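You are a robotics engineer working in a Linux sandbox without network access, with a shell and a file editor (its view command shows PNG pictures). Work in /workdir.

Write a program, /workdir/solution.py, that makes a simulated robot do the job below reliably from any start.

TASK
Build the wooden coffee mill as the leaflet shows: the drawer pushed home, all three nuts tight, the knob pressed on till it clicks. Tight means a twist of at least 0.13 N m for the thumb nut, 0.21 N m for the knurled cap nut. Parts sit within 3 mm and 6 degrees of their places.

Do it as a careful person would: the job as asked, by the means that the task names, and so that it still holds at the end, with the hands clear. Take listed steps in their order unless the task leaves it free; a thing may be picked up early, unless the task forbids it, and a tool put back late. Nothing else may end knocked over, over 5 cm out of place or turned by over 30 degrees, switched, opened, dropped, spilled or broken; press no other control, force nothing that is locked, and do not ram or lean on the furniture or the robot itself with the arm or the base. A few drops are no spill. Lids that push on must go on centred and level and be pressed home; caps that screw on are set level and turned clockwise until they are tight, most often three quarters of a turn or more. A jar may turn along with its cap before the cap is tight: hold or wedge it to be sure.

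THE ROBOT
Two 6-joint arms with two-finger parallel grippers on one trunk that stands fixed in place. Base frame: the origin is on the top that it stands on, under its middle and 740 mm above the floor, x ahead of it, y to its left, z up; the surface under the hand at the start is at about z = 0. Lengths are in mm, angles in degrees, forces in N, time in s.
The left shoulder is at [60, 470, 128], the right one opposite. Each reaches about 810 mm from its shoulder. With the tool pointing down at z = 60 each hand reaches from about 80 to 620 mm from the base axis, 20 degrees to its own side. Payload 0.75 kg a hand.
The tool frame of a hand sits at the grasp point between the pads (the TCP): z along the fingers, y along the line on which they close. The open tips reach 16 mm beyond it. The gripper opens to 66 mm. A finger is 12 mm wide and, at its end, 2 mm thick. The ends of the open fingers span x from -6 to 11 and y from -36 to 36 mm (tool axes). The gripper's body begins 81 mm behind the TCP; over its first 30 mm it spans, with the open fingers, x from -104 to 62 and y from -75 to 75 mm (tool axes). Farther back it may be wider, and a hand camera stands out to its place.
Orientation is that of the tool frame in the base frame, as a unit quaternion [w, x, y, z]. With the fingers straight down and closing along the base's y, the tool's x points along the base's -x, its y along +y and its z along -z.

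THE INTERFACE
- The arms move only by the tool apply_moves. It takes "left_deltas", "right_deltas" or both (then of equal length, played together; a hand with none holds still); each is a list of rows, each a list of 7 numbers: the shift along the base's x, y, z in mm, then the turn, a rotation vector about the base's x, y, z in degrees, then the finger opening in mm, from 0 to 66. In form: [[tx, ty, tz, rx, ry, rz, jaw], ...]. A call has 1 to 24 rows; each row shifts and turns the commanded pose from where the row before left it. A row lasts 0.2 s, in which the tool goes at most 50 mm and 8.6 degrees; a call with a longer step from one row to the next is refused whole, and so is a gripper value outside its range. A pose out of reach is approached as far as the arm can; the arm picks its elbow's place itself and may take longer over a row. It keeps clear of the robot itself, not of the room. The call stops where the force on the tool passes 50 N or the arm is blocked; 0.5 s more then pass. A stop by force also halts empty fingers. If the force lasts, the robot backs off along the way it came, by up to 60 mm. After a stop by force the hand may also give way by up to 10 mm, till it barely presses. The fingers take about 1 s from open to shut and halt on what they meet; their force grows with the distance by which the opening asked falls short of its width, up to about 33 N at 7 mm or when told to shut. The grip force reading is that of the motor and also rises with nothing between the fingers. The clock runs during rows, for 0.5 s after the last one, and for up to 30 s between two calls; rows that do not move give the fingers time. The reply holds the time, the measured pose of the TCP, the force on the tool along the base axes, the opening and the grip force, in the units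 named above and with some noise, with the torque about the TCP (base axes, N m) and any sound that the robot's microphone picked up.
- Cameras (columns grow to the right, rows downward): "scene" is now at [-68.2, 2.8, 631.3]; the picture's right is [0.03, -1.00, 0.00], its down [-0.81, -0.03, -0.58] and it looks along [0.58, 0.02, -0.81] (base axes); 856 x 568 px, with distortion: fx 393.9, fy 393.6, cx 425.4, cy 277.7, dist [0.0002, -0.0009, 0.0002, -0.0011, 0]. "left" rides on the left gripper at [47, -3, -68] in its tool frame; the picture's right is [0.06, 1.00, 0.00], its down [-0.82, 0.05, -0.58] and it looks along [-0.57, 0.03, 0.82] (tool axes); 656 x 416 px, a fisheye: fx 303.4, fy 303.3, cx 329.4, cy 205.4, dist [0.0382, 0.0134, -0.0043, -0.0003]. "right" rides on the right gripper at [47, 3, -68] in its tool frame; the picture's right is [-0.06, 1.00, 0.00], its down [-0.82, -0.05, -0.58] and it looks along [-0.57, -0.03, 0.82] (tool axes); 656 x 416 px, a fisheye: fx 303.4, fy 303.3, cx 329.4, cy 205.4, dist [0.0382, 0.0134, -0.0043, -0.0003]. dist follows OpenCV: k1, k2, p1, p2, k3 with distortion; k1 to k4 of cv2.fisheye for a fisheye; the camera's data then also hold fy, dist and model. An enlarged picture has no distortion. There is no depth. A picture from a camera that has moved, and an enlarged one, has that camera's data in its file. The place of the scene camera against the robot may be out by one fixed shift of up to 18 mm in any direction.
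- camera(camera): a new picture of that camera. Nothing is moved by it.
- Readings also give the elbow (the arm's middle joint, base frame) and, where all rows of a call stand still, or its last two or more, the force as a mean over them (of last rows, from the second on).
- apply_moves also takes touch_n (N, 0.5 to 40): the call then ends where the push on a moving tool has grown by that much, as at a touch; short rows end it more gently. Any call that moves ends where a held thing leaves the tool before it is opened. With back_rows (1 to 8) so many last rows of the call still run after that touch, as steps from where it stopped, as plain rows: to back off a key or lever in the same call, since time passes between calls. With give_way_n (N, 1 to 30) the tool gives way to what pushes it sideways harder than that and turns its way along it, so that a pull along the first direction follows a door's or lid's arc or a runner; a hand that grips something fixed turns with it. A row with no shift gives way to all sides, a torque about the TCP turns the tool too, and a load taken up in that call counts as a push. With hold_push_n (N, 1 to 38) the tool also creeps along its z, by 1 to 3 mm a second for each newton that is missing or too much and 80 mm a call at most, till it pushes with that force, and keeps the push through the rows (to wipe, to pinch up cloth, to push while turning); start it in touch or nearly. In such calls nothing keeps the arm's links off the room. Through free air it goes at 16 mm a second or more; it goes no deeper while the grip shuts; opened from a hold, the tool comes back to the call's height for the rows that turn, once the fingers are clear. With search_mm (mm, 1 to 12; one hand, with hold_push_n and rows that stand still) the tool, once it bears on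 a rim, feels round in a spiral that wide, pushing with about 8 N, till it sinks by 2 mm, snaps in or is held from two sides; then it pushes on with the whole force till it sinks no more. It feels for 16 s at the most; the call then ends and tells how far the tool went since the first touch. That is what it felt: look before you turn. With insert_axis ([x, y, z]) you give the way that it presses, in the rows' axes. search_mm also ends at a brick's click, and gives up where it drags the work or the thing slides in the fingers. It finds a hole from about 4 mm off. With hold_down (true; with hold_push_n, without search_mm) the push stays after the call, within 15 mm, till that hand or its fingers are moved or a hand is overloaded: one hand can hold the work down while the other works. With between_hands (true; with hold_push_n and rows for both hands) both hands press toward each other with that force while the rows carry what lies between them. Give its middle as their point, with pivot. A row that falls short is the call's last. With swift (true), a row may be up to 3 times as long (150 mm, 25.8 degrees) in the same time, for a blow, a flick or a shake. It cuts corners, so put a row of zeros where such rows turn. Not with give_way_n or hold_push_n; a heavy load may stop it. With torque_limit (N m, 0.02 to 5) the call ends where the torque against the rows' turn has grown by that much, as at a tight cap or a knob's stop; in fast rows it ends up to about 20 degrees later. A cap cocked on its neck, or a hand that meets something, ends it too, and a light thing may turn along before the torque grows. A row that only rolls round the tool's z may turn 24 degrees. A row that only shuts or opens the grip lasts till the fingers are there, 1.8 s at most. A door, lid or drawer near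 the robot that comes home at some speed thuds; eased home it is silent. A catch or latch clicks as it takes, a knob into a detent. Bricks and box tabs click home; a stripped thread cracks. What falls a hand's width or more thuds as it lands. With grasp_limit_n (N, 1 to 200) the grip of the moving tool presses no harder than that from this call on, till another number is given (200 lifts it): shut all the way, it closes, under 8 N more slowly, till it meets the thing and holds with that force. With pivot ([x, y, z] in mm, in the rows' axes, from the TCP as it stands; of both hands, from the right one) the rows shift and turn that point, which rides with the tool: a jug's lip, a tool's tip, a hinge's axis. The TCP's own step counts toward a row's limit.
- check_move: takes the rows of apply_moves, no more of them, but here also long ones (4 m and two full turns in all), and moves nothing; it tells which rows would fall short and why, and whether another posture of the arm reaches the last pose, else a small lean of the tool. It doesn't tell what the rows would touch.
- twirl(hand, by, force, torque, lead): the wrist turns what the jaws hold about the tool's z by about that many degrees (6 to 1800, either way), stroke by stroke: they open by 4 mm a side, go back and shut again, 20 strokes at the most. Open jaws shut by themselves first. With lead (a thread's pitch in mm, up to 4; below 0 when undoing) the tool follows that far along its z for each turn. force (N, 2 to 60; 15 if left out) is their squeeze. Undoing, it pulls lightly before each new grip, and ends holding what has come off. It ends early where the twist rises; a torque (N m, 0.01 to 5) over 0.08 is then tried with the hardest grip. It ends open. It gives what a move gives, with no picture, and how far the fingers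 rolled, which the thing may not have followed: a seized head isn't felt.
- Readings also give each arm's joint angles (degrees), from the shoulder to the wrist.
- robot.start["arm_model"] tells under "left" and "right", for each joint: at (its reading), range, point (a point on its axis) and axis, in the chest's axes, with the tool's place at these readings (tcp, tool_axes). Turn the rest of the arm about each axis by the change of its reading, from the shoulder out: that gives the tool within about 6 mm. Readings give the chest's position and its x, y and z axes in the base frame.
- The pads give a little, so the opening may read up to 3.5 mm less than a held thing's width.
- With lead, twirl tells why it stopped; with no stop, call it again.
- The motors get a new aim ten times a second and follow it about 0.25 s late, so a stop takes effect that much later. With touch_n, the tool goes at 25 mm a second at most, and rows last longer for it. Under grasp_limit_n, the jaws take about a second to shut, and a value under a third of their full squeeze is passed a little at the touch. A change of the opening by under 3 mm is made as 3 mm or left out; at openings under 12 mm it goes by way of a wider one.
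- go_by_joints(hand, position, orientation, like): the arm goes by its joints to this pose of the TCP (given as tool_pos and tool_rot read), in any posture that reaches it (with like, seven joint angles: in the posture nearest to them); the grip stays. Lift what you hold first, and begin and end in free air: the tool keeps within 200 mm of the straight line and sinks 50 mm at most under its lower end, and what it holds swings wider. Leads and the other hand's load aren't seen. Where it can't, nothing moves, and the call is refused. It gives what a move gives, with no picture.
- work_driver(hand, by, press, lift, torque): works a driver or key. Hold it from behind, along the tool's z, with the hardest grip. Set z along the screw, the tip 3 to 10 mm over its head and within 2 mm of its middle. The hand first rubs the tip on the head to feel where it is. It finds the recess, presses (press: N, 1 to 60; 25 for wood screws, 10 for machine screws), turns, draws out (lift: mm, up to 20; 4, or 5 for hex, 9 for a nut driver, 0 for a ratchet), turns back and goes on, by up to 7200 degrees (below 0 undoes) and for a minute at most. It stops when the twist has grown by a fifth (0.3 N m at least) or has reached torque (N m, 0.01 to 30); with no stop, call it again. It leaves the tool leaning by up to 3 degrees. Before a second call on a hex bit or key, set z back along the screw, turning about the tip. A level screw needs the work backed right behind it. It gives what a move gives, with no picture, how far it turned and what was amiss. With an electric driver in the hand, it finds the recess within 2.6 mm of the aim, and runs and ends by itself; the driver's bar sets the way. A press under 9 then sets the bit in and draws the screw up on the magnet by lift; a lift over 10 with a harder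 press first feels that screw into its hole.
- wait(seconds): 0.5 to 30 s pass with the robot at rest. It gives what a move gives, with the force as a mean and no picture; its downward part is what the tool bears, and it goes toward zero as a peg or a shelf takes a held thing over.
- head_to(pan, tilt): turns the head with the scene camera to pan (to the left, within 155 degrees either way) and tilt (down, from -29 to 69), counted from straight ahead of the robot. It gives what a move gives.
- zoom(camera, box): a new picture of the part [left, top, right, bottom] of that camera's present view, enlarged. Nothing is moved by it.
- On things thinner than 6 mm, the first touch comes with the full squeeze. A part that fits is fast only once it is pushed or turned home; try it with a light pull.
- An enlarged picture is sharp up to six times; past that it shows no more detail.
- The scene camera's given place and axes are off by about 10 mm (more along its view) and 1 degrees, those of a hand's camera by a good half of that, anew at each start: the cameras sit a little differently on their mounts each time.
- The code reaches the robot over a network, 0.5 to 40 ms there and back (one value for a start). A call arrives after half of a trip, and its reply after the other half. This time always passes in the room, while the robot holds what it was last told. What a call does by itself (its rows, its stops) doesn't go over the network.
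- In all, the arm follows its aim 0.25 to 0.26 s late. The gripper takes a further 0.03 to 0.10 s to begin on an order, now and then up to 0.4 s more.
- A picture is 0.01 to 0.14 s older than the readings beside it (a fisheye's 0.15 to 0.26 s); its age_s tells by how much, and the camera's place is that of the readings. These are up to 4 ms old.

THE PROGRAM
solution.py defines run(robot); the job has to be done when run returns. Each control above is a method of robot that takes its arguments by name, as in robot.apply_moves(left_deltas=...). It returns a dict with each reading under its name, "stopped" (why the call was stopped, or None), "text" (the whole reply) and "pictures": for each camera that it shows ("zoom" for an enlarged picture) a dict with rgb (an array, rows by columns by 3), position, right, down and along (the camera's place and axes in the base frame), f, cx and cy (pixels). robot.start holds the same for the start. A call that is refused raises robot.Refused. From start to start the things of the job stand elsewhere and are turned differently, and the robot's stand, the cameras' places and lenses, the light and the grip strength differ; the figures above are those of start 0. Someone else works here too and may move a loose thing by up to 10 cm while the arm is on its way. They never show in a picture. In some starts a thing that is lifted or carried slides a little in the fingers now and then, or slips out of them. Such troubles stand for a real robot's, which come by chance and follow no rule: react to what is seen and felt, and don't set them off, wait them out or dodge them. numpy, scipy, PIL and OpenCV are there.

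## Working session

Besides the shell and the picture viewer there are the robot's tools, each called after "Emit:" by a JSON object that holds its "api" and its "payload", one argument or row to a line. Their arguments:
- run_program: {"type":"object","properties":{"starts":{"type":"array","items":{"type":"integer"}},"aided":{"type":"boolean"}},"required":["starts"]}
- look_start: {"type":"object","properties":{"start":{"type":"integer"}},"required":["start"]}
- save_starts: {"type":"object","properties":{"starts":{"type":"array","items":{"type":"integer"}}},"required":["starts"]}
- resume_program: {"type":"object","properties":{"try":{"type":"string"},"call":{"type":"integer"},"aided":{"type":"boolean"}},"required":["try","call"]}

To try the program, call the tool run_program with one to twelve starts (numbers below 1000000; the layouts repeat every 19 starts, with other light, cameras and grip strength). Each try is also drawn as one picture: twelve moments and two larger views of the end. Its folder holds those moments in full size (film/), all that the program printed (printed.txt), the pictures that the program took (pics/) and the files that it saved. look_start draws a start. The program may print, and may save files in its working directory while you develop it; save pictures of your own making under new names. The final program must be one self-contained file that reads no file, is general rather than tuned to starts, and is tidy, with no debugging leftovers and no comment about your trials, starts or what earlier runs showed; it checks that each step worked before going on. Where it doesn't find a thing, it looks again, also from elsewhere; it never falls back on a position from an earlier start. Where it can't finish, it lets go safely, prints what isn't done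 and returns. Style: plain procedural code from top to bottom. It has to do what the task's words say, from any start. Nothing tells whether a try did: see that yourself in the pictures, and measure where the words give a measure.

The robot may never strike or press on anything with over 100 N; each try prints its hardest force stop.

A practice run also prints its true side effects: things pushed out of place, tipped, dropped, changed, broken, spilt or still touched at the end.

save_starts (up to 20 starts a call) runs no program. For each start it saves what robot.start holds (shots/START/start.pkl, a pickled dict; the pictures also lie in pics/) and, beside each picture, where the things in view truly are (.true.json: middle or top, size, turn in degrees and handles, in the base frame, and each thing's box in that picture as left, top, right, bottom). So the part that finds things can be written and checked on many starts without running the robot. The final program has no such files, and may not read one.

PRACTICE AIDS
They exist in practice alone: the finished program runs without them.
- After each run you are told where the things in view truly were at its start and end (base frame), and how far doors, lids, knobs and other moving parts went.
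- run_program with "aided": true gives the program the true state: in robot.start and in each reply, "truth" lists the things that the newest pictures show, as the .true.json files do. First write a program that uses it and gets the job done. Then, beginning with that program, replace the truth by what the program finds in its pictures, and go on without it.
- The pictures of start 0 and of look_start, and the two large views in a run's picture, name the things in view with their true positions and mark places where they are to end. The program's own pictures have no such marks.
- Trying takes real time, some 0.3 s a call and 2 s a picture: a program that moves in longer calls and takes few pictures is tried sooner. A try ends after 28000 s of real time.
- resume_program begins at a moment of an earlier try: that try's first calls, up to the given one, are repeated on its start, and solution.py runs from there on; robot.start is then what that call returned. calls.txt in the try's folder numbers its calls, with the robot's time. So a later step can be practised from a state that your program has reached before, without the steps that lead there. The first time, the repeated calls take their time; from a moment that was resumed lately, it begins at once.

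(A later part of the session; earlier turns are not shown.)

Emit:
{"api": "run_program", "payload": {
  "starts": [53,14,39,62,63,66,67,68,69,70,71,72],
  "aided": true
}}

```text
start 53: the program ran to its end; ended at 1639 s after 996 calls; force stops 0; side effects: none; picture: runs/040_start53/film.png
truly, at the start (base frame, mm): mill case middle [234.0, -46.0, 78.0], turned -93.0 degrees; burr shaft middle [302.0, -158.0, 55.0], turned 27.0 degrees; ring burr middle [77.0, -91.0, 9.0], turned 90.0 degrees; mill hopper middle [74.0, 251.0, 25.0], turned -30.0 degrees; bearing bridge middle [239.0, 129.0, 5.0], turned 86.0 degrees; nylon collar middle [78.0, -161.0, 6.0], turned -110.0 degrees; notched wheel middle [242.0, -216.0, 4.0], turned 0.0 degrees; mill crank middle [362.0, -224.0, 12.0], turned -108.0 degrees; mill drawer middle [218.0, -424.0, 20.0], turned 36.0 degrees; thumb nut middle [189.0, 84.0, 6.0], turned -65.0 degrees; thumb nut middle [395.0, 368.0, 6.0], turned -85.0 degrees; knurled cap nut middle [396.0, -11.0, 9.0], turned -1.0 degrees; crank knob middle [138.0, -190.0, 14.0], turned -149.0 degrees; shaft block middle [376.0, 87.0, 8.0], turned -91.0 degrees; leaflet middle [560.0, -111.0, 132.0], turned -78.0 degrees
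truly, at the end (base frame, mm): mill case middle [191.0, -36.0, 78.0], turned -56.0 degrees; burr shaft middle [192.0, -36.0, 136.0], turned 63.0 degrees; ring burr middle [191.0, -36.0, 97.0], turned 124.0 degrees; mill hopper middle [192.0, -36.0, 105.0], turned -82.0 degrees; bearing bridge middle [192.0, -36.0, 141.0], turned 124.0 degrees; nylon collar middle [192.0, -36.0, 152.0], turned -123.0 degrees; notched wheel middle [192.0, -36.0, 163.0], turned 4.0 degrees; mill crank middle [232.0, -34.0, 181.0], turned 3.0 degrees; mill drawer middle [171.0, -50.0, 32.0], turned -55.0 degrees; thumb nut middle [219.0, -77.0, 152.0], turned 24.0 degrees; thumb nut middle [164.0, 6.0, 152.0], turned -36.0 degrees; knurled cap nut middle [193.0, -36.0, 191.0], turned 115.0 degrees; crank knob middle [272.0, -31.0, 196.0], turned 144.0 degrees; shaft block middle [376.0, 87.0, 8.0], turned -91.0 degrees
[76] survey off: ['leaflet 6'] case [ 2.71  3.53 -0.38] 433 s
[885] Trying again, as the knob is not where it was.
[995] The mill is built.
[996] END cap nut [ 1.1  1.7 -0.4] yaw 0.0 tilt 1 @996 drawer [ 0.4 -0.4  0. ] yaw 1.0 tilt 0 @996
[996] real time 3486 {'go_by_joints': (48, 124), 'camera': (103, 126), 'zoom': (183, 260), 'apply_moves': (657, 2271), 'head_to': (5, 7)} began 21:35:16

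start 14: the program ran to its end; ended at 1633 s after 977 calls; force stops 0; side effects: none; picture: runs/040_start14/film.png
truly, at the start (base frame, mm): mill case middle [214.0, 66.0, 72.0], turned -75.0 degrees; burr shaft middle [98.0, -50.0, 49.0], turned 147.0 degrees; ring burr middle [118.0, 252.0, 3.0], turned -175.0 degrees; mill hopper middle [257.0, 430.0, 19.0], turned 29.0 degrees; bearing bridge middle [3.0, 295.0, -1.0], turned -108.0 degrees; nylon collar middle [194.0, -265.0, 0.0], turned -140.0 degrees; notched wheel middle [225.0, -68.0, -2.0], turned 125.0 degrees; mill crank middle [308.0, -78.0, 6.0], turned 123.0 degrees; mill drawer middle [70.0, -158.0, 14.0], turned -102.0 degrees; thumb nut middle [163.0, 184.0, 0.0], turned -161.0 degrees; thumb nut middle [210.0, 268.0, 0.0], turned 146.0 degrees; knurled cap nut middle [344.0, -230.0, 3.0], turned 150.0 degrees; crank knob middle [102.0, 168.0, 8.0], turned 176.0 degrees; shaft block middle [285.0, 201.0, 2.0], turned -79.0 degrees; leaflet middle [522.0, 135.0, 126.0], turned -73.0 degrees
truly, at the end (base frame, mm): mill case middle [216.0, 47.0, 72.0], turned -4.0 degrees; burr shaft middle [216.0, 47.0, 130.0], turned 107.0 degrees; ring burr middle [216.0, 47.0, 91.0], turned -4.0 degrees; mill hopper middle [216.0, 46.0, 99.0], turned 76.0 degrees; bearing bridge middle [216.0, 46.0, 135.0], turned -4.0 degrees; nylon collar middle [216.0, 46.0, 146.0], turned -102.0 degrees; notched wheel middle [216.0, 46.0, 157.0], turned 50.0 degrees; mill crank middle [238.0, 79.0, 175.0], turned 56.0 degrees; mill drawer middle [215.0, 23.0, 26.0], turned -4.0 degrees; thumb nut middle [266.0, 43.0, 146.0], turned -102.0 degrees; thumb nut middle [166.0, 51.0, 146.0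], turned 164.0 degrees; knurled cap nut middle [216.0, 47.0, 185.0], turned 153.0 degrees; crank knob middle [261.0, 113.0, 191.0], turned 38.0 degrees; shaft block middle [285.0, 201.0, 2.0], turned -79.0 degrees; leaflet middle [522.0, 135.0, 126.0], turned -73.0 degrees
[71] survey off: ['leaflet 15', 'drawer 7', 'hopper 7', 'crank 7', 'wheel 7', 'collar 8', 'thumb nut 1 7', 'thumb nut 2 7', 'shaft 7', 'block 7', 'cap nut 6'] case [-5.32 -2.78 -0.6 ] 363 s
[976] The mill is built.
[977] END drawer [ 0.7 -0.   0. ] yaw 0.0 tilt 0 @977
[977] real time 3589 {'apply_moves': (646, 2443), 'camera': (106, 122), 'go_by_joints': (46, 119), 'zoom': (175, 222), 'head_to': (4, 7)} began 21:35:15

start 39: the program ran to its end; ended at 1683 s after 1024 calls; force stops 0; side effects: none; picture: runs/040_start39/film.png
truly, at the start (base frame, mm): mill case middle [301.0, -37.0, 73.0], turned -100.0 degrees; burr shaft middle [83.0, 108.0, 50.0], turned -167.0 degrees; ring burr middle [338.0, 248.0, 4.0], turned 170.0 degrees; mill hopper middle [478.0, 229.0, 20.0], turned -78.0 degrees; bearing bridge middle [165.0, -2.0, 0.0], turned 139.0 degrees; nylon collar middle [317.0, 94.0, 1.0], turned -74.0 degrees; notched wheel middle [156.0, -95.0, -1.0], turned 166.0 degrees; mill crank middle [259.0, -141.0, 7.0], turned -177.0 degrees; mill drawer middle [349.0, -273.0, 15.0], turned 1.0 degrees; thumb nut middle [574.0, 317.0, 1.0], turned -109.0 degrees; thumb nut middle [140.0, 198.0, 1.0], turned -82.0 degrees; knurled cap nut middle [134.0, -271.0, 4.0], turned 64.0 degrees; crank knob middle [212.0, -409.0, 9.0], turned 32.0 degrees; shaft block middle [423.0, 77.0, 3.0], turned -100.0 degrees; leaflet middle [544.0, -204.0, 127.0], turned -95.0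 degrees
truly, at the end (base frame, mm): mill case middle [200.0, -30.0, 73.0], turned -60.0 degrees; burr shaft middle [200.0, -30.0, 131.0], turned 170.0 degrees; ring burr middle [199.0, -29.0, 92.0], turned 121.0 degrees; mill hopper middle [199.0, -30.0, 100.0], turned 22.0 degrees; bearing bridge middle [199.0, -30.0, 135.0], turned 120.0 degrees; nylon collar middle [199.0, -30.0, 147.0], turned -96.0 degrees; notched wheel middle [199.0, -30.0, 158.0], turned 118.0 degrees; mill crank middle [240.0, -31.0, 176.0], turned -1.0 degrees; mill drawer middle [179.0, -42.0, 27.0], turned -60.0 degrees; thumb nut middle [225.0, -73.0, 147.0], turned -151.0 degrees; thumb nut middle [175.0, 14.0, 147.0], turned 40.0 degrees; knurled cap nut middle [200.0, -30.0, 186.0], turned -174.0 degrees; crank knob middle [280.0, -32.0, 191.0], turned -3.0 degrees; leaflet middle [544.0, -204.0, 127.0], turned -95.0 degrees
[69] survey off: [] case [-0.17  0.21 -0.11] 388 s
[899] The drawer may have come out, and it does not go home.
[1023] The mill is built.
[1024] END knob [ 1.7 -1.  -0.6] yaw 0.0 tilt 1 @1024 drawer [-0.1 -0.2  0. ] yaw 0.0 tilt 0 @1024
[1024] real time 3476 {'camera': (99, 115), 'go_by_joints': (53, 129), 'head_to': (4, 6), 'zoom': (176, 235), 'apply_moves': (692, 2362)} began 21:35:32

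start 62: the program ran to its end; ended at 1666 s after 970 calls; force stops 0; side effects: none; picture: runs/040_start62/film.png
truly, at the start (base frame, mm): mill case middle [253.0, 22.0, 72.0], turned -92.0 degrees; burr shaft middle [385.0, -27.0, 50.0], turned -30.0 degrees; ring burr middle [180.0, 262.0, 4.0], turned -159.0 degrees; mill hopper middle [310.0, 262.0, 19.0], turned -118.0 degrees; bearing bridge middle [362.0, 335.0, -1.0], turned -12.0 degrees; nylon collar middle [107.0, -90.0, 1.0], turned 6.0 degrees; notched wheel middle [307.0, -210.0, -1.0], turned -23.0 degrees; mill crank middle [132.0, -171.0, 7.0], turned 124.0 degrees; mill drawer middle [210.0, -282.0, 14.0], turned 174.0 degrees; thumb nut middle [149.0, 347.0, 1.0], turned -84.0 degrees; thumb nut middle [349.0, 125.0, 1.0], turned 92.0 degrees; knurled cap nut middle [389.0, -350.0, 4.0], turned -66.0 degrees; crank knob middle [327.0, -313.0, 8.0], turned 160.0 degrees; shaft block middle [401.0, 99.0, 21.0], turned -101.0 degrees; leaflet middle [581.0, -139.0, 127.0], turned -106.0 degrees
truly, at the end (base frame, mm): mill case middle [198.0, 44.0, 72.0], turned 8.0 degrees; burr shaft middle [198.0, 43.0, 130.0], turned -1.0 degrees; ring burr middle [198.0, 44.0, 92.0], turned -171.0 degrees; mill hopper middle [199.0, 43.0, 99.0], turned -135.0 degrees; bearing bridge middle [198.0, 44.0, 135.0], turned 8.0 degrees; nylon collar middle [198.0, 44.0, 146.0], turned 2.0 degrees; notched wheel middle [198.0, 44.0, 157.0], turned -11.0 degrees; mill crank middle [213.0, 80.0, 175.0], turned 68.0 degrees; mill drawer middle [202.0, 20.0, 26.0], turned 9.0 degrees; thumb nut middle [248.0, 51.0, 146.0], turned 46.0 degrees; thumb nut middle [149.0, 36.0, 146.0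], turned 151.0 degrees; knurled cap nut middle [198.0, 44.0, 186.0], turned -3.0 degrees; crank knob middle [228.0, 118.0, 191.0], turned -84.0 degrees; shaft block middle [401.0, 99.0, 21.0], turned -101.0 degrees; leaflet middle [581.0, -139.0, 127.0], turned -106.0 degrees
[80] survey off: ['leaflet 7'] case [-1.98  0.9  -0.1 ] 426 s
[270] Trying again, as the hopper is not where it was.
[707] Trying again, as the cap nut slipped from the fingers.
[969] The mill is built.
[970] END drawer [ 0.6 -0.3 -0. ] yaw 1.0 tilt 0 @970
[970] real time 3489 {'zoom': (182, 237), 'apply_moves': (633, 2302), 'go_by_joints': (43, 108), 'camera': (106, 121), 'head_to': (6, 7)} began 21:35:35

start 63: the program ran to its end; ended at 1691 s after 1019 calls; force stops 1, the hardest at 69 N; side effects: none; picture: runs/040_start63/film.png
truly, at the start (base frame, mm): mill case middle [310.0, 79.0, 74.0], turned -99.0 degrees; burr shaft middle [451.0, 13.0, 52.0], turned -21.0 degrees; ring burr middle [465.0, 257.0, 6.0], turned 146.0 degrees; mill hopper middle [439.0, 436.0, 21.0], turned -38.0 degrees; bearing bridge middle [209.0, 417.0, 1.0], turned -120.0 degrees; nylon collar middle [142.0, 247.0, 3.0], turned 34.0 degrees; notched wheel middle [409.0, -205.0, 1.0], turned -142.0 degrees; mill crank middle [118.0, -15.0, 9.0], turned 60.0 degrees; mill drawer middle [178.0, -325.0, 16.0], turned -65.0 degrees; thumb nut middle [226.0, 178.0, 3.0], turned 0.0 degrees; thumb nut middle [273.0, 261.0, 3.0], turned 9.0 degrees; knurled cap nut middle [394.0, -39.0, 6.0], turned 120.0 degrees; crank knob middle [319.0, -74.0, 10.0], turned 148.0 degrees; shaft block middle [401.0, 189.0, 4.0], turned -104.0 degrees; leaflet middle [607.0, 56.0, 129.0], turned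 -103.0 degrees
truly, at the end (base frame, mm): mill case middle [327.0, 78.0, 74.0], turned -49.0 degrees; burr shaft middle [328.0, 78.0, 133.0], turned 2.0 degrees; ring burr middle [327.0, 78.0, 94.0], turned 130.0 degrees; mill hopper middle [327.0, 78.0, 101.0], turned -1.0 degrees; bearing bridge middle [328.0, 78.0, 137.0], turned 131.0 degrees; nylon collar middle [328.0, 78.0, 148.0], turned 77.0 degrees; notched wheel middle [328.0, 78.0, 159.0], turned 35.0 degrees; mill crank middle [368.0, 86.0, 177.0], turned 10.0 degrees; mill drawer middle [310.0, 62.0, 28.0], turned -49.0 degrees; thumb nut middle [360.0, 41.0, 148.0], turned -117.0 degrees; thumb nut middle [294.0, 116.0, 148.0], turned 127.0 degrees; knurled cap nut middle [329.0, 78.0, 188.0], turned -77.0 degrees; crank knob middle [408.0, 93.0, 192.0], turned -3.0 degrees; shaft block middle [401.0, 189.0, 4.0], turned -104.0 degrees
[81] survey off: ['case 8', 'leaflet 14', 'drawer 10', 'hopper 7', 'crank 8', 'wheel 9', 'collar 7', 'thumb nut 1 6', 'thumb nut 2 7', 'knob 9', 'shaft 8', 'block 9', 'cap nut 8'] case [-7.33 -2.21 -0.61] 480 s
[141] Trying again, as the fingers do not get round the drawer.
[1018] The mill is built.
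[1019] END crank [0.9 1.7 0. ] yaw -1.0 tilt 1 @1019 cap nut [1.3 1.5 0.6] yaw 0.0 tilt 1 @1019 knob [ 1.8  1.7 -0.6] yaw 0.0 tilt 1 @1019 drawer [0.9 0.7 0. ] yaw 0.0 tilt 0 @1019
[1019] real time 3529 {'head_to': (4, 6), 'zoom': (189, 277), 'apply_moves': (666, 2242), 'go_by_joints': (55, 119), 'camera': (105, 128)} began 21:35:31

start 66: the program ran to its end; ended at 1896 s after 1202 calls; force stops 0; side effects: none; picture: runs/040_start66/film.png
truly, at the start (base frame, mm): mill case middle [392.0, 51.0, 76.0], turned 171.0 degrees; burr shaft middle [208.0, 332.0, 53.0], turned -87.0 degrees; ring burr middle [314.0, 450.0, 7.0], turned -11.0 degrees; mill hopper middle [353.0, 314.0, 23.0], turned 166.0 degrees; bearing bridge middle [257.0, 227.0, 3.0], turned 170.0 degrees; nylon collar middle [146.0, 106.0, 4.0], turned 67.0 degrees; notched wheel middle [452.0, -217.0, 2.0], turned 36.0 degrees; mill crank middle [229.0, 81.0, 10.0], turned -35.0 degrees; mill drawer middle [71.0, -265.0, 18.0], turned 170.0 degrees; thumb nut middle [291.0, 518.0, 4.0], turned 13.0 degrees; thumb nut middle [73.0, 132.0, 4.0], turned 102.0 degrees; knurled cap nut middle [292.0, -216.0, 7.0], turned 141.0 degrees; crank knob middle [339.0, -67.0, 12.0], turned -97.0 degrees; shaft block middle [387.0, 188.0, 25.0], turned -89.0 degrees; leaflet middle [607.0, 37.0, 130.0], turned -90.0 degrees
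truly, at the end (base frame, mm): mill case middle [167.0, -31.0, 76.0], turned 84.0 degrees; burr shaft middle [167.0, -31.0, 134.0], turned -107.0 degrees; ring burr middle [167.0, -31.0, 95.0], turned -97.0 degrees; mill hopper middle [167.0, -31.0, 103.0], turned -98.0 degrees; bearing bridge middle [167.0, -31.0, 139.0], turned 84.0 degrees; nylon collar middle [167.0, -31.0, 150.0], turned 67.0 degrees; notched wheel middle [167.0, -31.0, 161.0], turned 125.0 degrees; mill crank middle [136.0, -7.0, 179.0], turned 142.0 degrees; mill drawer middle [191.0, -33.0, 30.0], turned 84.0 degrees; thumb nut middle [173.0, 19.0, 150.0], turned 18.0 degrees; thumb nut middle [162.0, -81.0, 150.0], turned -160.0 degrees; knurled cap nut middle [167.0, -31.0, 189.0], turned -59.0 degrees; crank knob middle [104.0, 18.0, 194.0], turned 158.0 degrees; shaft block middle [387.0, 188.0, 25.0], turned -89.0 degrees
[73] survey off: ['leaflet 8', 'hopper 7', 'thumb nut 2 7', 'ring 6', 'block 6'] case [-2.86  4.11  0.22] 376 s
[973] Trying again, as the knob does not go on.
[1097] Trying again, as the knob does not go on.
[1201] The mill is built.
[1202] END knob [ 2.1 -1.5 -0.6] yaw 0.0 tilt 0 @1202 drawer [ 0.5 -0.1  0. ] yaw 0.0 tilt 0 @1202
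[1202] real time 4163 {'zoom': (192, 239), 'go_by_joints': (61, 153), 'head_to': (4, 6), 'apply_moves': (829, 2978), 'camera': (116, 136)} began 21:35:15

start 67: the program ran to its end; ended at 1525 s after 908 calls; force stops 0; side effects: none; picture: runs/040_start67/film.png
truly, at the start (base frame, mm): mill case middle [193.0, -47.0, 76.0], turned 76.0 degrees; burr shaft middle [232.0, 91.0, 54.0], turned 86.0 degrees; ring burr middle [426.0, -20.0, 7.0], turned -87.0 degrees; mill hopper middle [380.0, 266.0, 23.0], turned 154.0 degrees; bearing bridge middle [102.0, 219.0, 3.0], turned 105.0 degrees; nylon collar middle [344.0, -29.0, 4.0], turned -71.0 degrees; notched wheel middle [300.0, 104.0, 2.0], turned 150.0 degrees; mill crank middle [321.0, -252.0, 10.0], turned -165.0 degrees; mill drawer middle [171.0, -256.0, 18.0], turned -106.0 degrees; thumb nut middle [353.0, 23.0, 4.0], turned -173.0 degrees; thumb nut middle [215.0, 183.0, 4.0], turned -17.0 degrees; knurled cap nut middle [510.0, -290.0, 7.0], turned 146.0 degrees; crank knob middle [285.0, -335.0, 12.0], turned -141.0 degrees; shaft block middle [392.0, 105.0, 25.0], turned -88.0 degrees; leaflet middle [583.0, -27.0, 130.0], turned -84.0 degrees
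truly, at the end (base frame, mm): mill case middle [157.0, -26.0, 76.0], turned 62.0 degrees; burr shaft middle [157.0, -27.0, 134.0], turned 57.0 degrees; ring burr middle [157.0, -26.0, 95.0], turned -118.0 degrees; mill hopper middle [157.0, -27.0, 103.0], turned -122.0 degrees; bearing bridge middle [157.0, -27.0, 139.0], turned 62.0 degrees; nylon collar middle [157.0, -27.0, 150.0], turned -51.0 degrees; notched wheel middle [157.0, -27.0, 161.0], turned 103.0 degrees; mill crank middle [135.0, 7.0, 179.0], turned 123.0 degrees; mill drawer middle [178.0, -38.0, 30.0], turned 62.0 degrees; thumb nut middle [133.0, -70.0, 150.0], turned -31.0 degrees; thumb nut middle [180.0, 18.0, 150.0], turned 58.0 degrees; knurled cap nut middle [157.0, -27.0, 189.0], turned 12.0 degrees; crank knob middle [113.0, 40.0, 195.0], turned 119.0 degrees; shaft block middle [392.0, 105.0, 25.0], turned -88.0 degrees
[84] survey off: ['leaflet 7'] case [ 3.79 -1.36 -0.52] 445 s
[354] Trying again, as the thumb nut 1 slipped from the fingers.
[907] The mill is built.
[908] END knob [-2.4  0.5  0.4] yaw 0.0 tilt 0 @908 drawer [-0.7 -0.2  0. ] yaw 0.0 tilt 0 @908
[908] real time 3281 {'head_to': (5, 7), 'go_by_joints': (40, 104), 'camera': (100, 115), 'zoom': (175, 227), 'apply_moves': (588, 2181)} began 21:34:50

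start 68: the program ran to its end; ended at 1726 s after 1045 calls; force stops 0; side effects: none; picture: runs/040_start68/film.png
truly, at the start (base frame, mm): mill case middle [219.0, 46.0, 71.0], turned -120.0 degrees; burr shaft middle [262.0, -89.0, 57.0], turned 121.0 degrees; ring burr middle [527.0, 184.0, 2.0], turned 119.0 degrees; mill hopper middle [525.0, 317.0, 18.0], turned 161.0 degrees; bearing bridge middle [373.0, 200.0, -2.0], turned -41.0 degrees; nylon collar middle [226.0, -196.0, -1.0], turned 76.0 degrees; notched wheel middle [266.0, -99.0, -3.0], turned 58.0 degrees; mill crank middle [260.0, -310.0, 5.0], turned 92.0 degrees; mill drawer middle [34.0, -131.0, 13.0], turned -123.0 degrees; thumb nut middle [228.0, 416.0, -1.0], turned -21.0 degrees; thumb nut middle [432.0, 36.0, -1.0], turned -2.0 degrees; knurled cap nut middle [159.0, -109.0, 2.0], turned -169.0 degrees; crank knob middle [122.0, 114.0, 7.0], turned -75.0 degrees; shaft block middle [373.0, 112.0, 20.0], turned -120.0 degrees
truly, at the end (base frame, mm): mill case middle [192.0, 34.0, 71.0], turned -125.0 degrees; burr shaft middle [191.0, 34.0, 129.0], turned 114.0 degrees; ring burr middle [192.0, 34.0, 90.0], turned 52.0 degrees; mill hopper middle [192.0, 34.0, 98.0], turned 92.0 degrees; bearing bridge middle [191.0, 35.0, 134.0], turned -124.0 degrees; nylon collar middle [191.0, 35.0, 145.0], turned 96.0 degrees; notched wheel middle [191.0, 35.0, 156.0], turned 50.0 degrees; mill crank middle [208.0, -1.0, 174.0], turned -65.0 degrees; mill drawer middle [172.0, 48.0, 25.0], turned -125.0 degrees; thumb nut middle [220.0, 75.0, 145.0], turned 45.0 degrees; thumb nut middle [163.0, -7.0, 145.0], turned 153.0 degrees; knurled cap nut middle [191.0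, 34.0, 184.0], turned -92.0 degrees; crank knob middle [225.0, -38.0, 190.0], turned 90.0 degrees; shaft block middle [373.0, 112.0, 20.0], turned -120.0 degrees; leaflet middle [508.0, -117.0, 125.0], turned -121.0 degrees
[96] survey off: ['leaflet 12', 'hopper 7'] case [-0.33  2.67  0.35] 592 s
[211] Trying again, as the drawer is not home.
[1044] The mill is built.
[1045] END drawer [ 0.  -0.4  0. ] yaw 0.0 tilt 0 @1045
[1045] real time 3519 {'head_to': (4, 7), 'apply_moves': (692, 2220), 'go_by_joints': (48, 127), 'camera': (107, 132), 'zoom': (194, 283)} began 21:35:37

start 69: the program ran to its end; ended at 1538 s after 930 calls; force stops 0; side effects: none; picture: runs/040_start69/film.png
truly, at the start (base frame, mm): mill case middle [255.0, 41.0, 77.0], turned -100.0 degrees; burr shaft middle [376.0, 171.0, 55.0], turned 175.0 degrees; ring burr middle [93.0, 135.0, 9.0], turned -148.0 degrees; mill hopper middle [270.0, 284.0, 24.0], turned 121.0 degrees; bearing bridge middle [155.0, 230.0, 4.0], turned -94.0 degrees; nylon collar middle [395.0, 102.0, 6.0], turned -12.0 degrees; notched wheel middle [404.0, 5.0, 4.0], turned -167.0 degrees; mill crank middle [254.0, -190.0, 12.0], turned 124.0 degrees; mill drawer middle [281.0, -327.0, 19.0], turned 104.0 degrees; thumb nut middle [7.0, 104.0, 6.0], turned -145.0 degrees; thumb nut middle [135.0, 337.0, 6.0], turned 28.0 degrees; knurled cap nut middle [56.0, 65.0, 9.0], turned -58.0 degrees; crank knob middle [413.0, -171.0, 13.0], turned 92.0 degrees; shaft block middle [314.0, 186.0, 7.0], turned -87.0 degrees; leaflet middle [538.0, 116.0, 132.0], turned -84.0 degrees
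truly, at the end (base frame, mm): mill case middle [197.0, 48.0, 77.0], turned -28.0 degrees; burr shaft middle [197.0, 48.0, 135.0], turned 146.0 degrees; ring burr middle [197.0, 48.0, 97.0], turned 153.0 degrees; mill hopper middle [197.0, 48.0, 104.0], turned -25.0 degrees; bearing bridge middle [197.0, 48.0, 140.0], turned -27.0 degrees; nylon collar middle [197.0, 48.0, 152.0], turned -43.0 degrees; notched wheel middle [197.0, 48.0, 163.0], turned 140.0 degrees; mill crank middle [230.0, 69.0, 181.0], turned 32.0 degrees; mill drawer middle [185.0, 27.0, 31.0], turned -28.0 degrees; thumb nut middle [153.0, 71.0, 152.0], turned -121.0 degrees; thumb nut middle [241.0, 25.0, 152.0], turned -136.0 degrees; knurled cap nut middle [197.0, 48.0, 191.0], turned 73.0 degrees; crank knob middle [264.0, 91.0, 196.0], turned 12.0 degrees; shaft block middle [314.0, 186.0, 7.0], turned -87.0 degrees; leaflet middle [538.0, 116.0, 132.0], turned -84.0 degrees
[66] survey off: ['leaflet 9'] case [-1.58 -0.52 -0.46] 320 s
[929] The mill is built.
[930] END drawer [-0.7 -0.2  0. ] yaw 0.0 tilt 0 @930
[930] real time 3295 {'go_by_joints': (44, 110), 'camera': (96, 112), 'head_to': (4, 6), 'apply_moves': (618, 2210), 'zoom': (168, 214)} began 21:34:53

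start 70: the program ran to its end; ended at 1717 s after 1021 calls; force stops 0; side effects: none; picture: runs/040_start70/film.png
truly, at the start (base frame, mm): mill case middle [351.0, -136.0, 72.0], turned -98.0 degrees; burr shaft middle [157.0, -209.0, 49.0], turned -136.0 degrees; ring burr middle [479.0, -178.0, 3.0], turned 106.0 degrees; mill hopper middle [458.0, 65.0, 19.0], turned -11.0 degrees; bearing bridge middle [168.0, -1.0, -1.0], turned -20.0 degrees; nylon collar middle [364.0, -37.0, 0.0], turned 113.0 degrees; notched wheel middle [219.0, -76.0, -2.0], turned -93.0 degrees; mill crank middle [330.0, -311.0, 6.0], turned -166.0 degrees; mill drawer middle [253.0, -463.0, 14.0], turned 54.0 degrees; thumb nut middle [254.0, 112.0, 0.0], turned -112.0 degrees; thumb nut middle [267.0, 49.0, 0.0], turned 172.0 degrees; knurled cap nut middle [427.0, -359.0, 3.0], turned 146.0 degrees; crank knob middle [488.0, -98.0, 8.0], turned 33.0 degrees; shaft block middle [436.0, -17.0, 2.0], turned -96.0 degrees; leaflet middle [651.0, -95.0, 126.0], turned -101.0 degrees
truly, at the end (base frame, mm): mill case middle [333.0, -163.0, 72.0], turned -28.0 degrees; burr shaft middle [333.0, -163.0, 130.0], turned -167.0 degrees; ring burr middle [333.0, -163.0, 91.0], turned -29.0 degrees; mill hopper middle [333.0, -163.0, 99.0], turned -45.0 degrees; bearing bridge middle [333.0, -163.0, 134.0], turned -28.0 degrees; nylon collar middle [333.0, -163.0, 146.0], turned -148.0 degrees; notched wheel middle [333.0, -163.0, 157.0], turned -162.0 degrees; mill crank middle [367.0, -142.0, 175.0], turned 31.0 degrees; mill drawer middle [321.0, -185.0, 26.0], turned -29.0 degrees; thumb nut middle [377.0, -187.0, 146.0], turned -76.0 degrees; thumb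 nut middle [289.0, -140.0, 146.0], turned -126.0 degrees; knurled cap nut middle [334.0, -163.0, 185.0], turned -58.0 degrees; crank knob middle [402.0, -121.0, 190.0], turned -98.0 degrees
[93] survey off: ['leaflet 10'] case [-4.25  0.77 -0.33] 544 s
[623] Trying again, as the fingers do not get round the collar.
[957] Trying again, as the case is not where it was.
[964] Trying again, as the case is not where it was.
[971] Trying again, as the case is not where it was.
[978] Trying again, as the case is not where it was.
[985] Trying again, as the case is not where it was.
[992] Trying again, as the case is not where it was.
[999] Trying again, as the case is not where it was.
[1006] Trying again, as the case is not where it was.
[1013] Trying again, as the case is not where it was.
[1020] Stopped: the case is not where it was. Not done: knob
[1021] END drawer [-0.3 -1.1  0. ] yaw -1.0 tilt 0 @1021
[1021] real time 3742 {'camera': (128, 171), 'head_to': (4, 6), 'zoom': (193, 272), 'go_by_joints': (43, 94), 'apply_moves': (653, 2400)} began 21:35:10

start 71: the program ran to its end; ended at 1853 s after 1006 calls; force stops 0; side effects: none; picture: runs/040_start71/film.png
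truly, at the start (base frame, mm): mill case middle [214.0, 66.0, 72.0], turned -75.0 degrees; burr shaft middle [98.0, -50.0, 49.0], turned 147.0 degrees; ring burr middle [118.0, 252.0, 3.0], turned -175.0 degrees; mill hopper middle [257.0, 430.0, 19.0], turned 29.0 degrees; bearing bridge middle [3.0, 295.0, -1.0], turned -108.0 degrees; nylon collar middle [194.0, -265.0, 0.0], turned -140.0 degrees; notched wheel middle [225.0, -68.0, -2.0], turned 125.0 degrees; mill crank middle [308.0, -78.0, 6.0], turned 123.0 degrees; mill drawer middle [70.0, -158.0, 14.0], turned -102.0 degrees; thumb nut middle [163.0, 184.0, 0.0], turned -161.0 degrees; thumb nut middle [210.0, 268.0, 0.0], turned 146.0 degrees; knurled cap nut middle [344.0, -230.0, 3.0], turned 150.0 degrees; crank knob middle [102.0, 168.0, 8.0], turned 176.0 degrees; shaft block middle [285.0, 201.0, 2.0], turned -79.0 degrees; leaflet middle [522.0, 135.0, 126.0], turned -73.0 degrees
truly, at the end (base frame, mm): mill case middle [218.0, 64.0, 72.0], turned -1.0 degrees; burr shaft middle [218.0, 64.0, 130.0], turned 176.0 degrees; ring burr middle [218.0, 64.0, 91.0], turned 179.0 degrees; mill hopper middle [217.0, 64.0, 99.0], turned 60.0 degrees; bearing bridge middle [218.0, 64.0, 135.0], turned -1.0 degrees; notched wheel middle [217.0, 64.0, 157.0], turned 68.0 degrees; mill crank middle [190.0, 93.0, 175.0], turned 134.0 degrees; mill drawer middle [216.0, 40.0, 26.0], turned -1.0 degrees; thumb nut middle [268.0, 63.0, 146.0], turned 158.0 degrees; thumb nut middle [168.0, 65.0, 146.0], turned -114.0 degrees; knurled cap nut middle [218.0, 64.0, 185.0], turned -29.0 degrees; crank knob middle [29.0, 185.0, 13.0], turned -64.0 degrees; shaft block middle [285.0, 201.0, 2.0], turned -79.0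 degrees; leaflet middle [522.0, 135.0, 126.0], turned -73.0 degrees
[76] survey off: ['case 7', 'leaflet 15', 'drawer 7', 'hopper 8', 'bridge 6', 'crank 7', 'wheel 7', 'collar 8', 'thumb nut 1 7', 'thumb nut 2 8', 'knob 7', 'ring 6', 'shaft 7', 'block 8', 'cap nut 6'] case [-5.81 -2.99 -0.52] 397 s
[702] Trying again, as the cap nut is not where it was.
[848] Trying again, as the knob is not where it was.
[865] Trying again, as the knob is not where it was.
[882] Trying again, as the knob is not where it was.
[898] Trying again, as the knob is not where it was.
[914] Trying again, as the knob is not where it was.
[931] Trying again, as the knob is not where it was.
[949] Trying again, as the knob is not where it was.
[968] Trying again, as the knob is not where it was.
[986] Trying again, as the knob is not where it was.
[1005] Stopped: the knob is not where it was. Not done: knob
[1006] END crank [-48.5  -6.    0. ] yaw 75.0 tilt 0 @1006 knob [-231.1   48.4 -177.6] yaw 0.0 tilt 135 @1006 drawer [-1.6 -0.   0. ] yaw 0.0 tilt 0 @1006
[1006] real time 3619 {'zoom': (200, 259), 'apply_moves': (624, 2215), 'go_by_joints': (38, 84), 'head_to': (13, 12), 'camera': (131, 151)} began 21:34:53

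start 72: the program ran to its end; ended at 1797 s after 1048 calls; force stops 0; side effects: none; picture: runs/040_start72/film.png
truly, at the start (base frame, mm): mill case middle [234.0, -46.0, 78.0], turned -93.0 degrees; burr shaft middle [302.0, -158.0, 55.0], turned 27.0 degrees; ring burr middle [77.0, -91.0, 9.0], turned 90.0 degrees; mill hopper middle [74.0, 251.0, 25.0], turned -30.0 degrees; bearing bridge middle [239.0, 129.0, 5.0], turned 86.0 degrees; nylon collar middle [78.0, -161.0, 6.0], turned -110.0 degrees; notched wheel middle [242.0, -216.0, 4.0], turned 0.0 degrees; mill crank middle [362.0, -224.0, 12.0], turned -108.0 degrees; mill drawer middle [218.0, -424.0, 20.0], turned 36.0 degrees; thumb nut middle [189.0, 84.0, 6.0], turned -65.0 degrees; thumb nut middle [395.0, 368.0, 6.0], turned -85.0 degrees; knurled cap nut middle [396.0, -11.0, 9.0], turned -1.0 degrees; crank knob middle [138.0, -190.0, 14.0], turned -149.0 degrees; shaft block middle [376.0, 87.0, 8.0], turned -91.0 degrees; leaflet middle [560.0, -111.0, 132.0], turned -78.0 degrees
truly, at the end (base frame, mm): mill case middle [214.0, -52.0, 78.0], turned -65.0 degrees; burr shaft middle [214.0, -52.0, 136.0], turned -14.0 degrees; ring burr middle [214.0, -52.0, 97.0], turned 115.0 degrees; mill hopper middle [214.0, -52.0, 105.0], turned 140.0 degrees; bearing bridge middle [214.0, -53.0, 141.0], turned -65.0 degrees; nylon collar middle [214.0, -53.0, 152.0], turned -119.0 degrees; notched wheel middle [215.0, -53.0, 163.0], turned -56.0 degrees; mill crank middle [255.0, -57.0, 181.0], turned -5.0 degrees; mill drawer middle [192.0, -63.0, 32.0], turned -65.0 degrees; thumb nut middle [235.0, -97.0, 152.0], turned 62.0 degrees; thumb nut middle [193.0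, -7.0, 152.0], turned 45.0 degrees; knurled cap nut middle [215.0, -53.0, 191.0], turned 77.0 degrees; crank knob middle [295.0, -61.0, 195.0], turned -6.0 degrees; shaft block middle [376.0, 87.0, 8.0], turned -91.0 degrees
[168] survey off: ['leaflet 7'] case [ 1.97  3.19 -0.49] 1004 s
[409] Trying again, as the bridge is not where it was.
[1047] The mill is built.
[1048] END crank [1.9 0.5 0. ] yaw 0.0 tilt 1 @1048 knob [ 2.4  0.3 -1.6] yaw 0.0 tilt 1 @1048 drawer [ 0.7 -0.6  0. ] yaw 0.0 tilt 0 @1048
[1048] real time 3849 {'head_to': (9, 17), 'apply_moves': (642, 2329), 'camera': (116, 131), 'go_by_joints': (45, 106), 'zoom': (236, 353)} began 21:34:53
```

```bash
cd /workdir && ls runs | tail -15 && wc -l src/*
```

```text
039_start61
039_start64
039_start65
040_start14
040_start39
040_start53
040_start62
040_start63
040_start66
040_start67
040_start68
040_start69
040_start70
040_start71
040_start72
    88 src/a_head.py
   183 src/b_shapes.py
    98 src/c_parts.py
   144 src/d_fit.py
   175 src/e_arm.py
   186 src/f_move.py
   185 src/g_look.py
   132 src/h_plan.py
   121 src/h_spots.py
   282 src/h_zfind.py
   133 src/i_pick.py
   383 src/j_seat.py
   277 src/k_nuts.py
   162 src/l_place.py
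  2549 total
```

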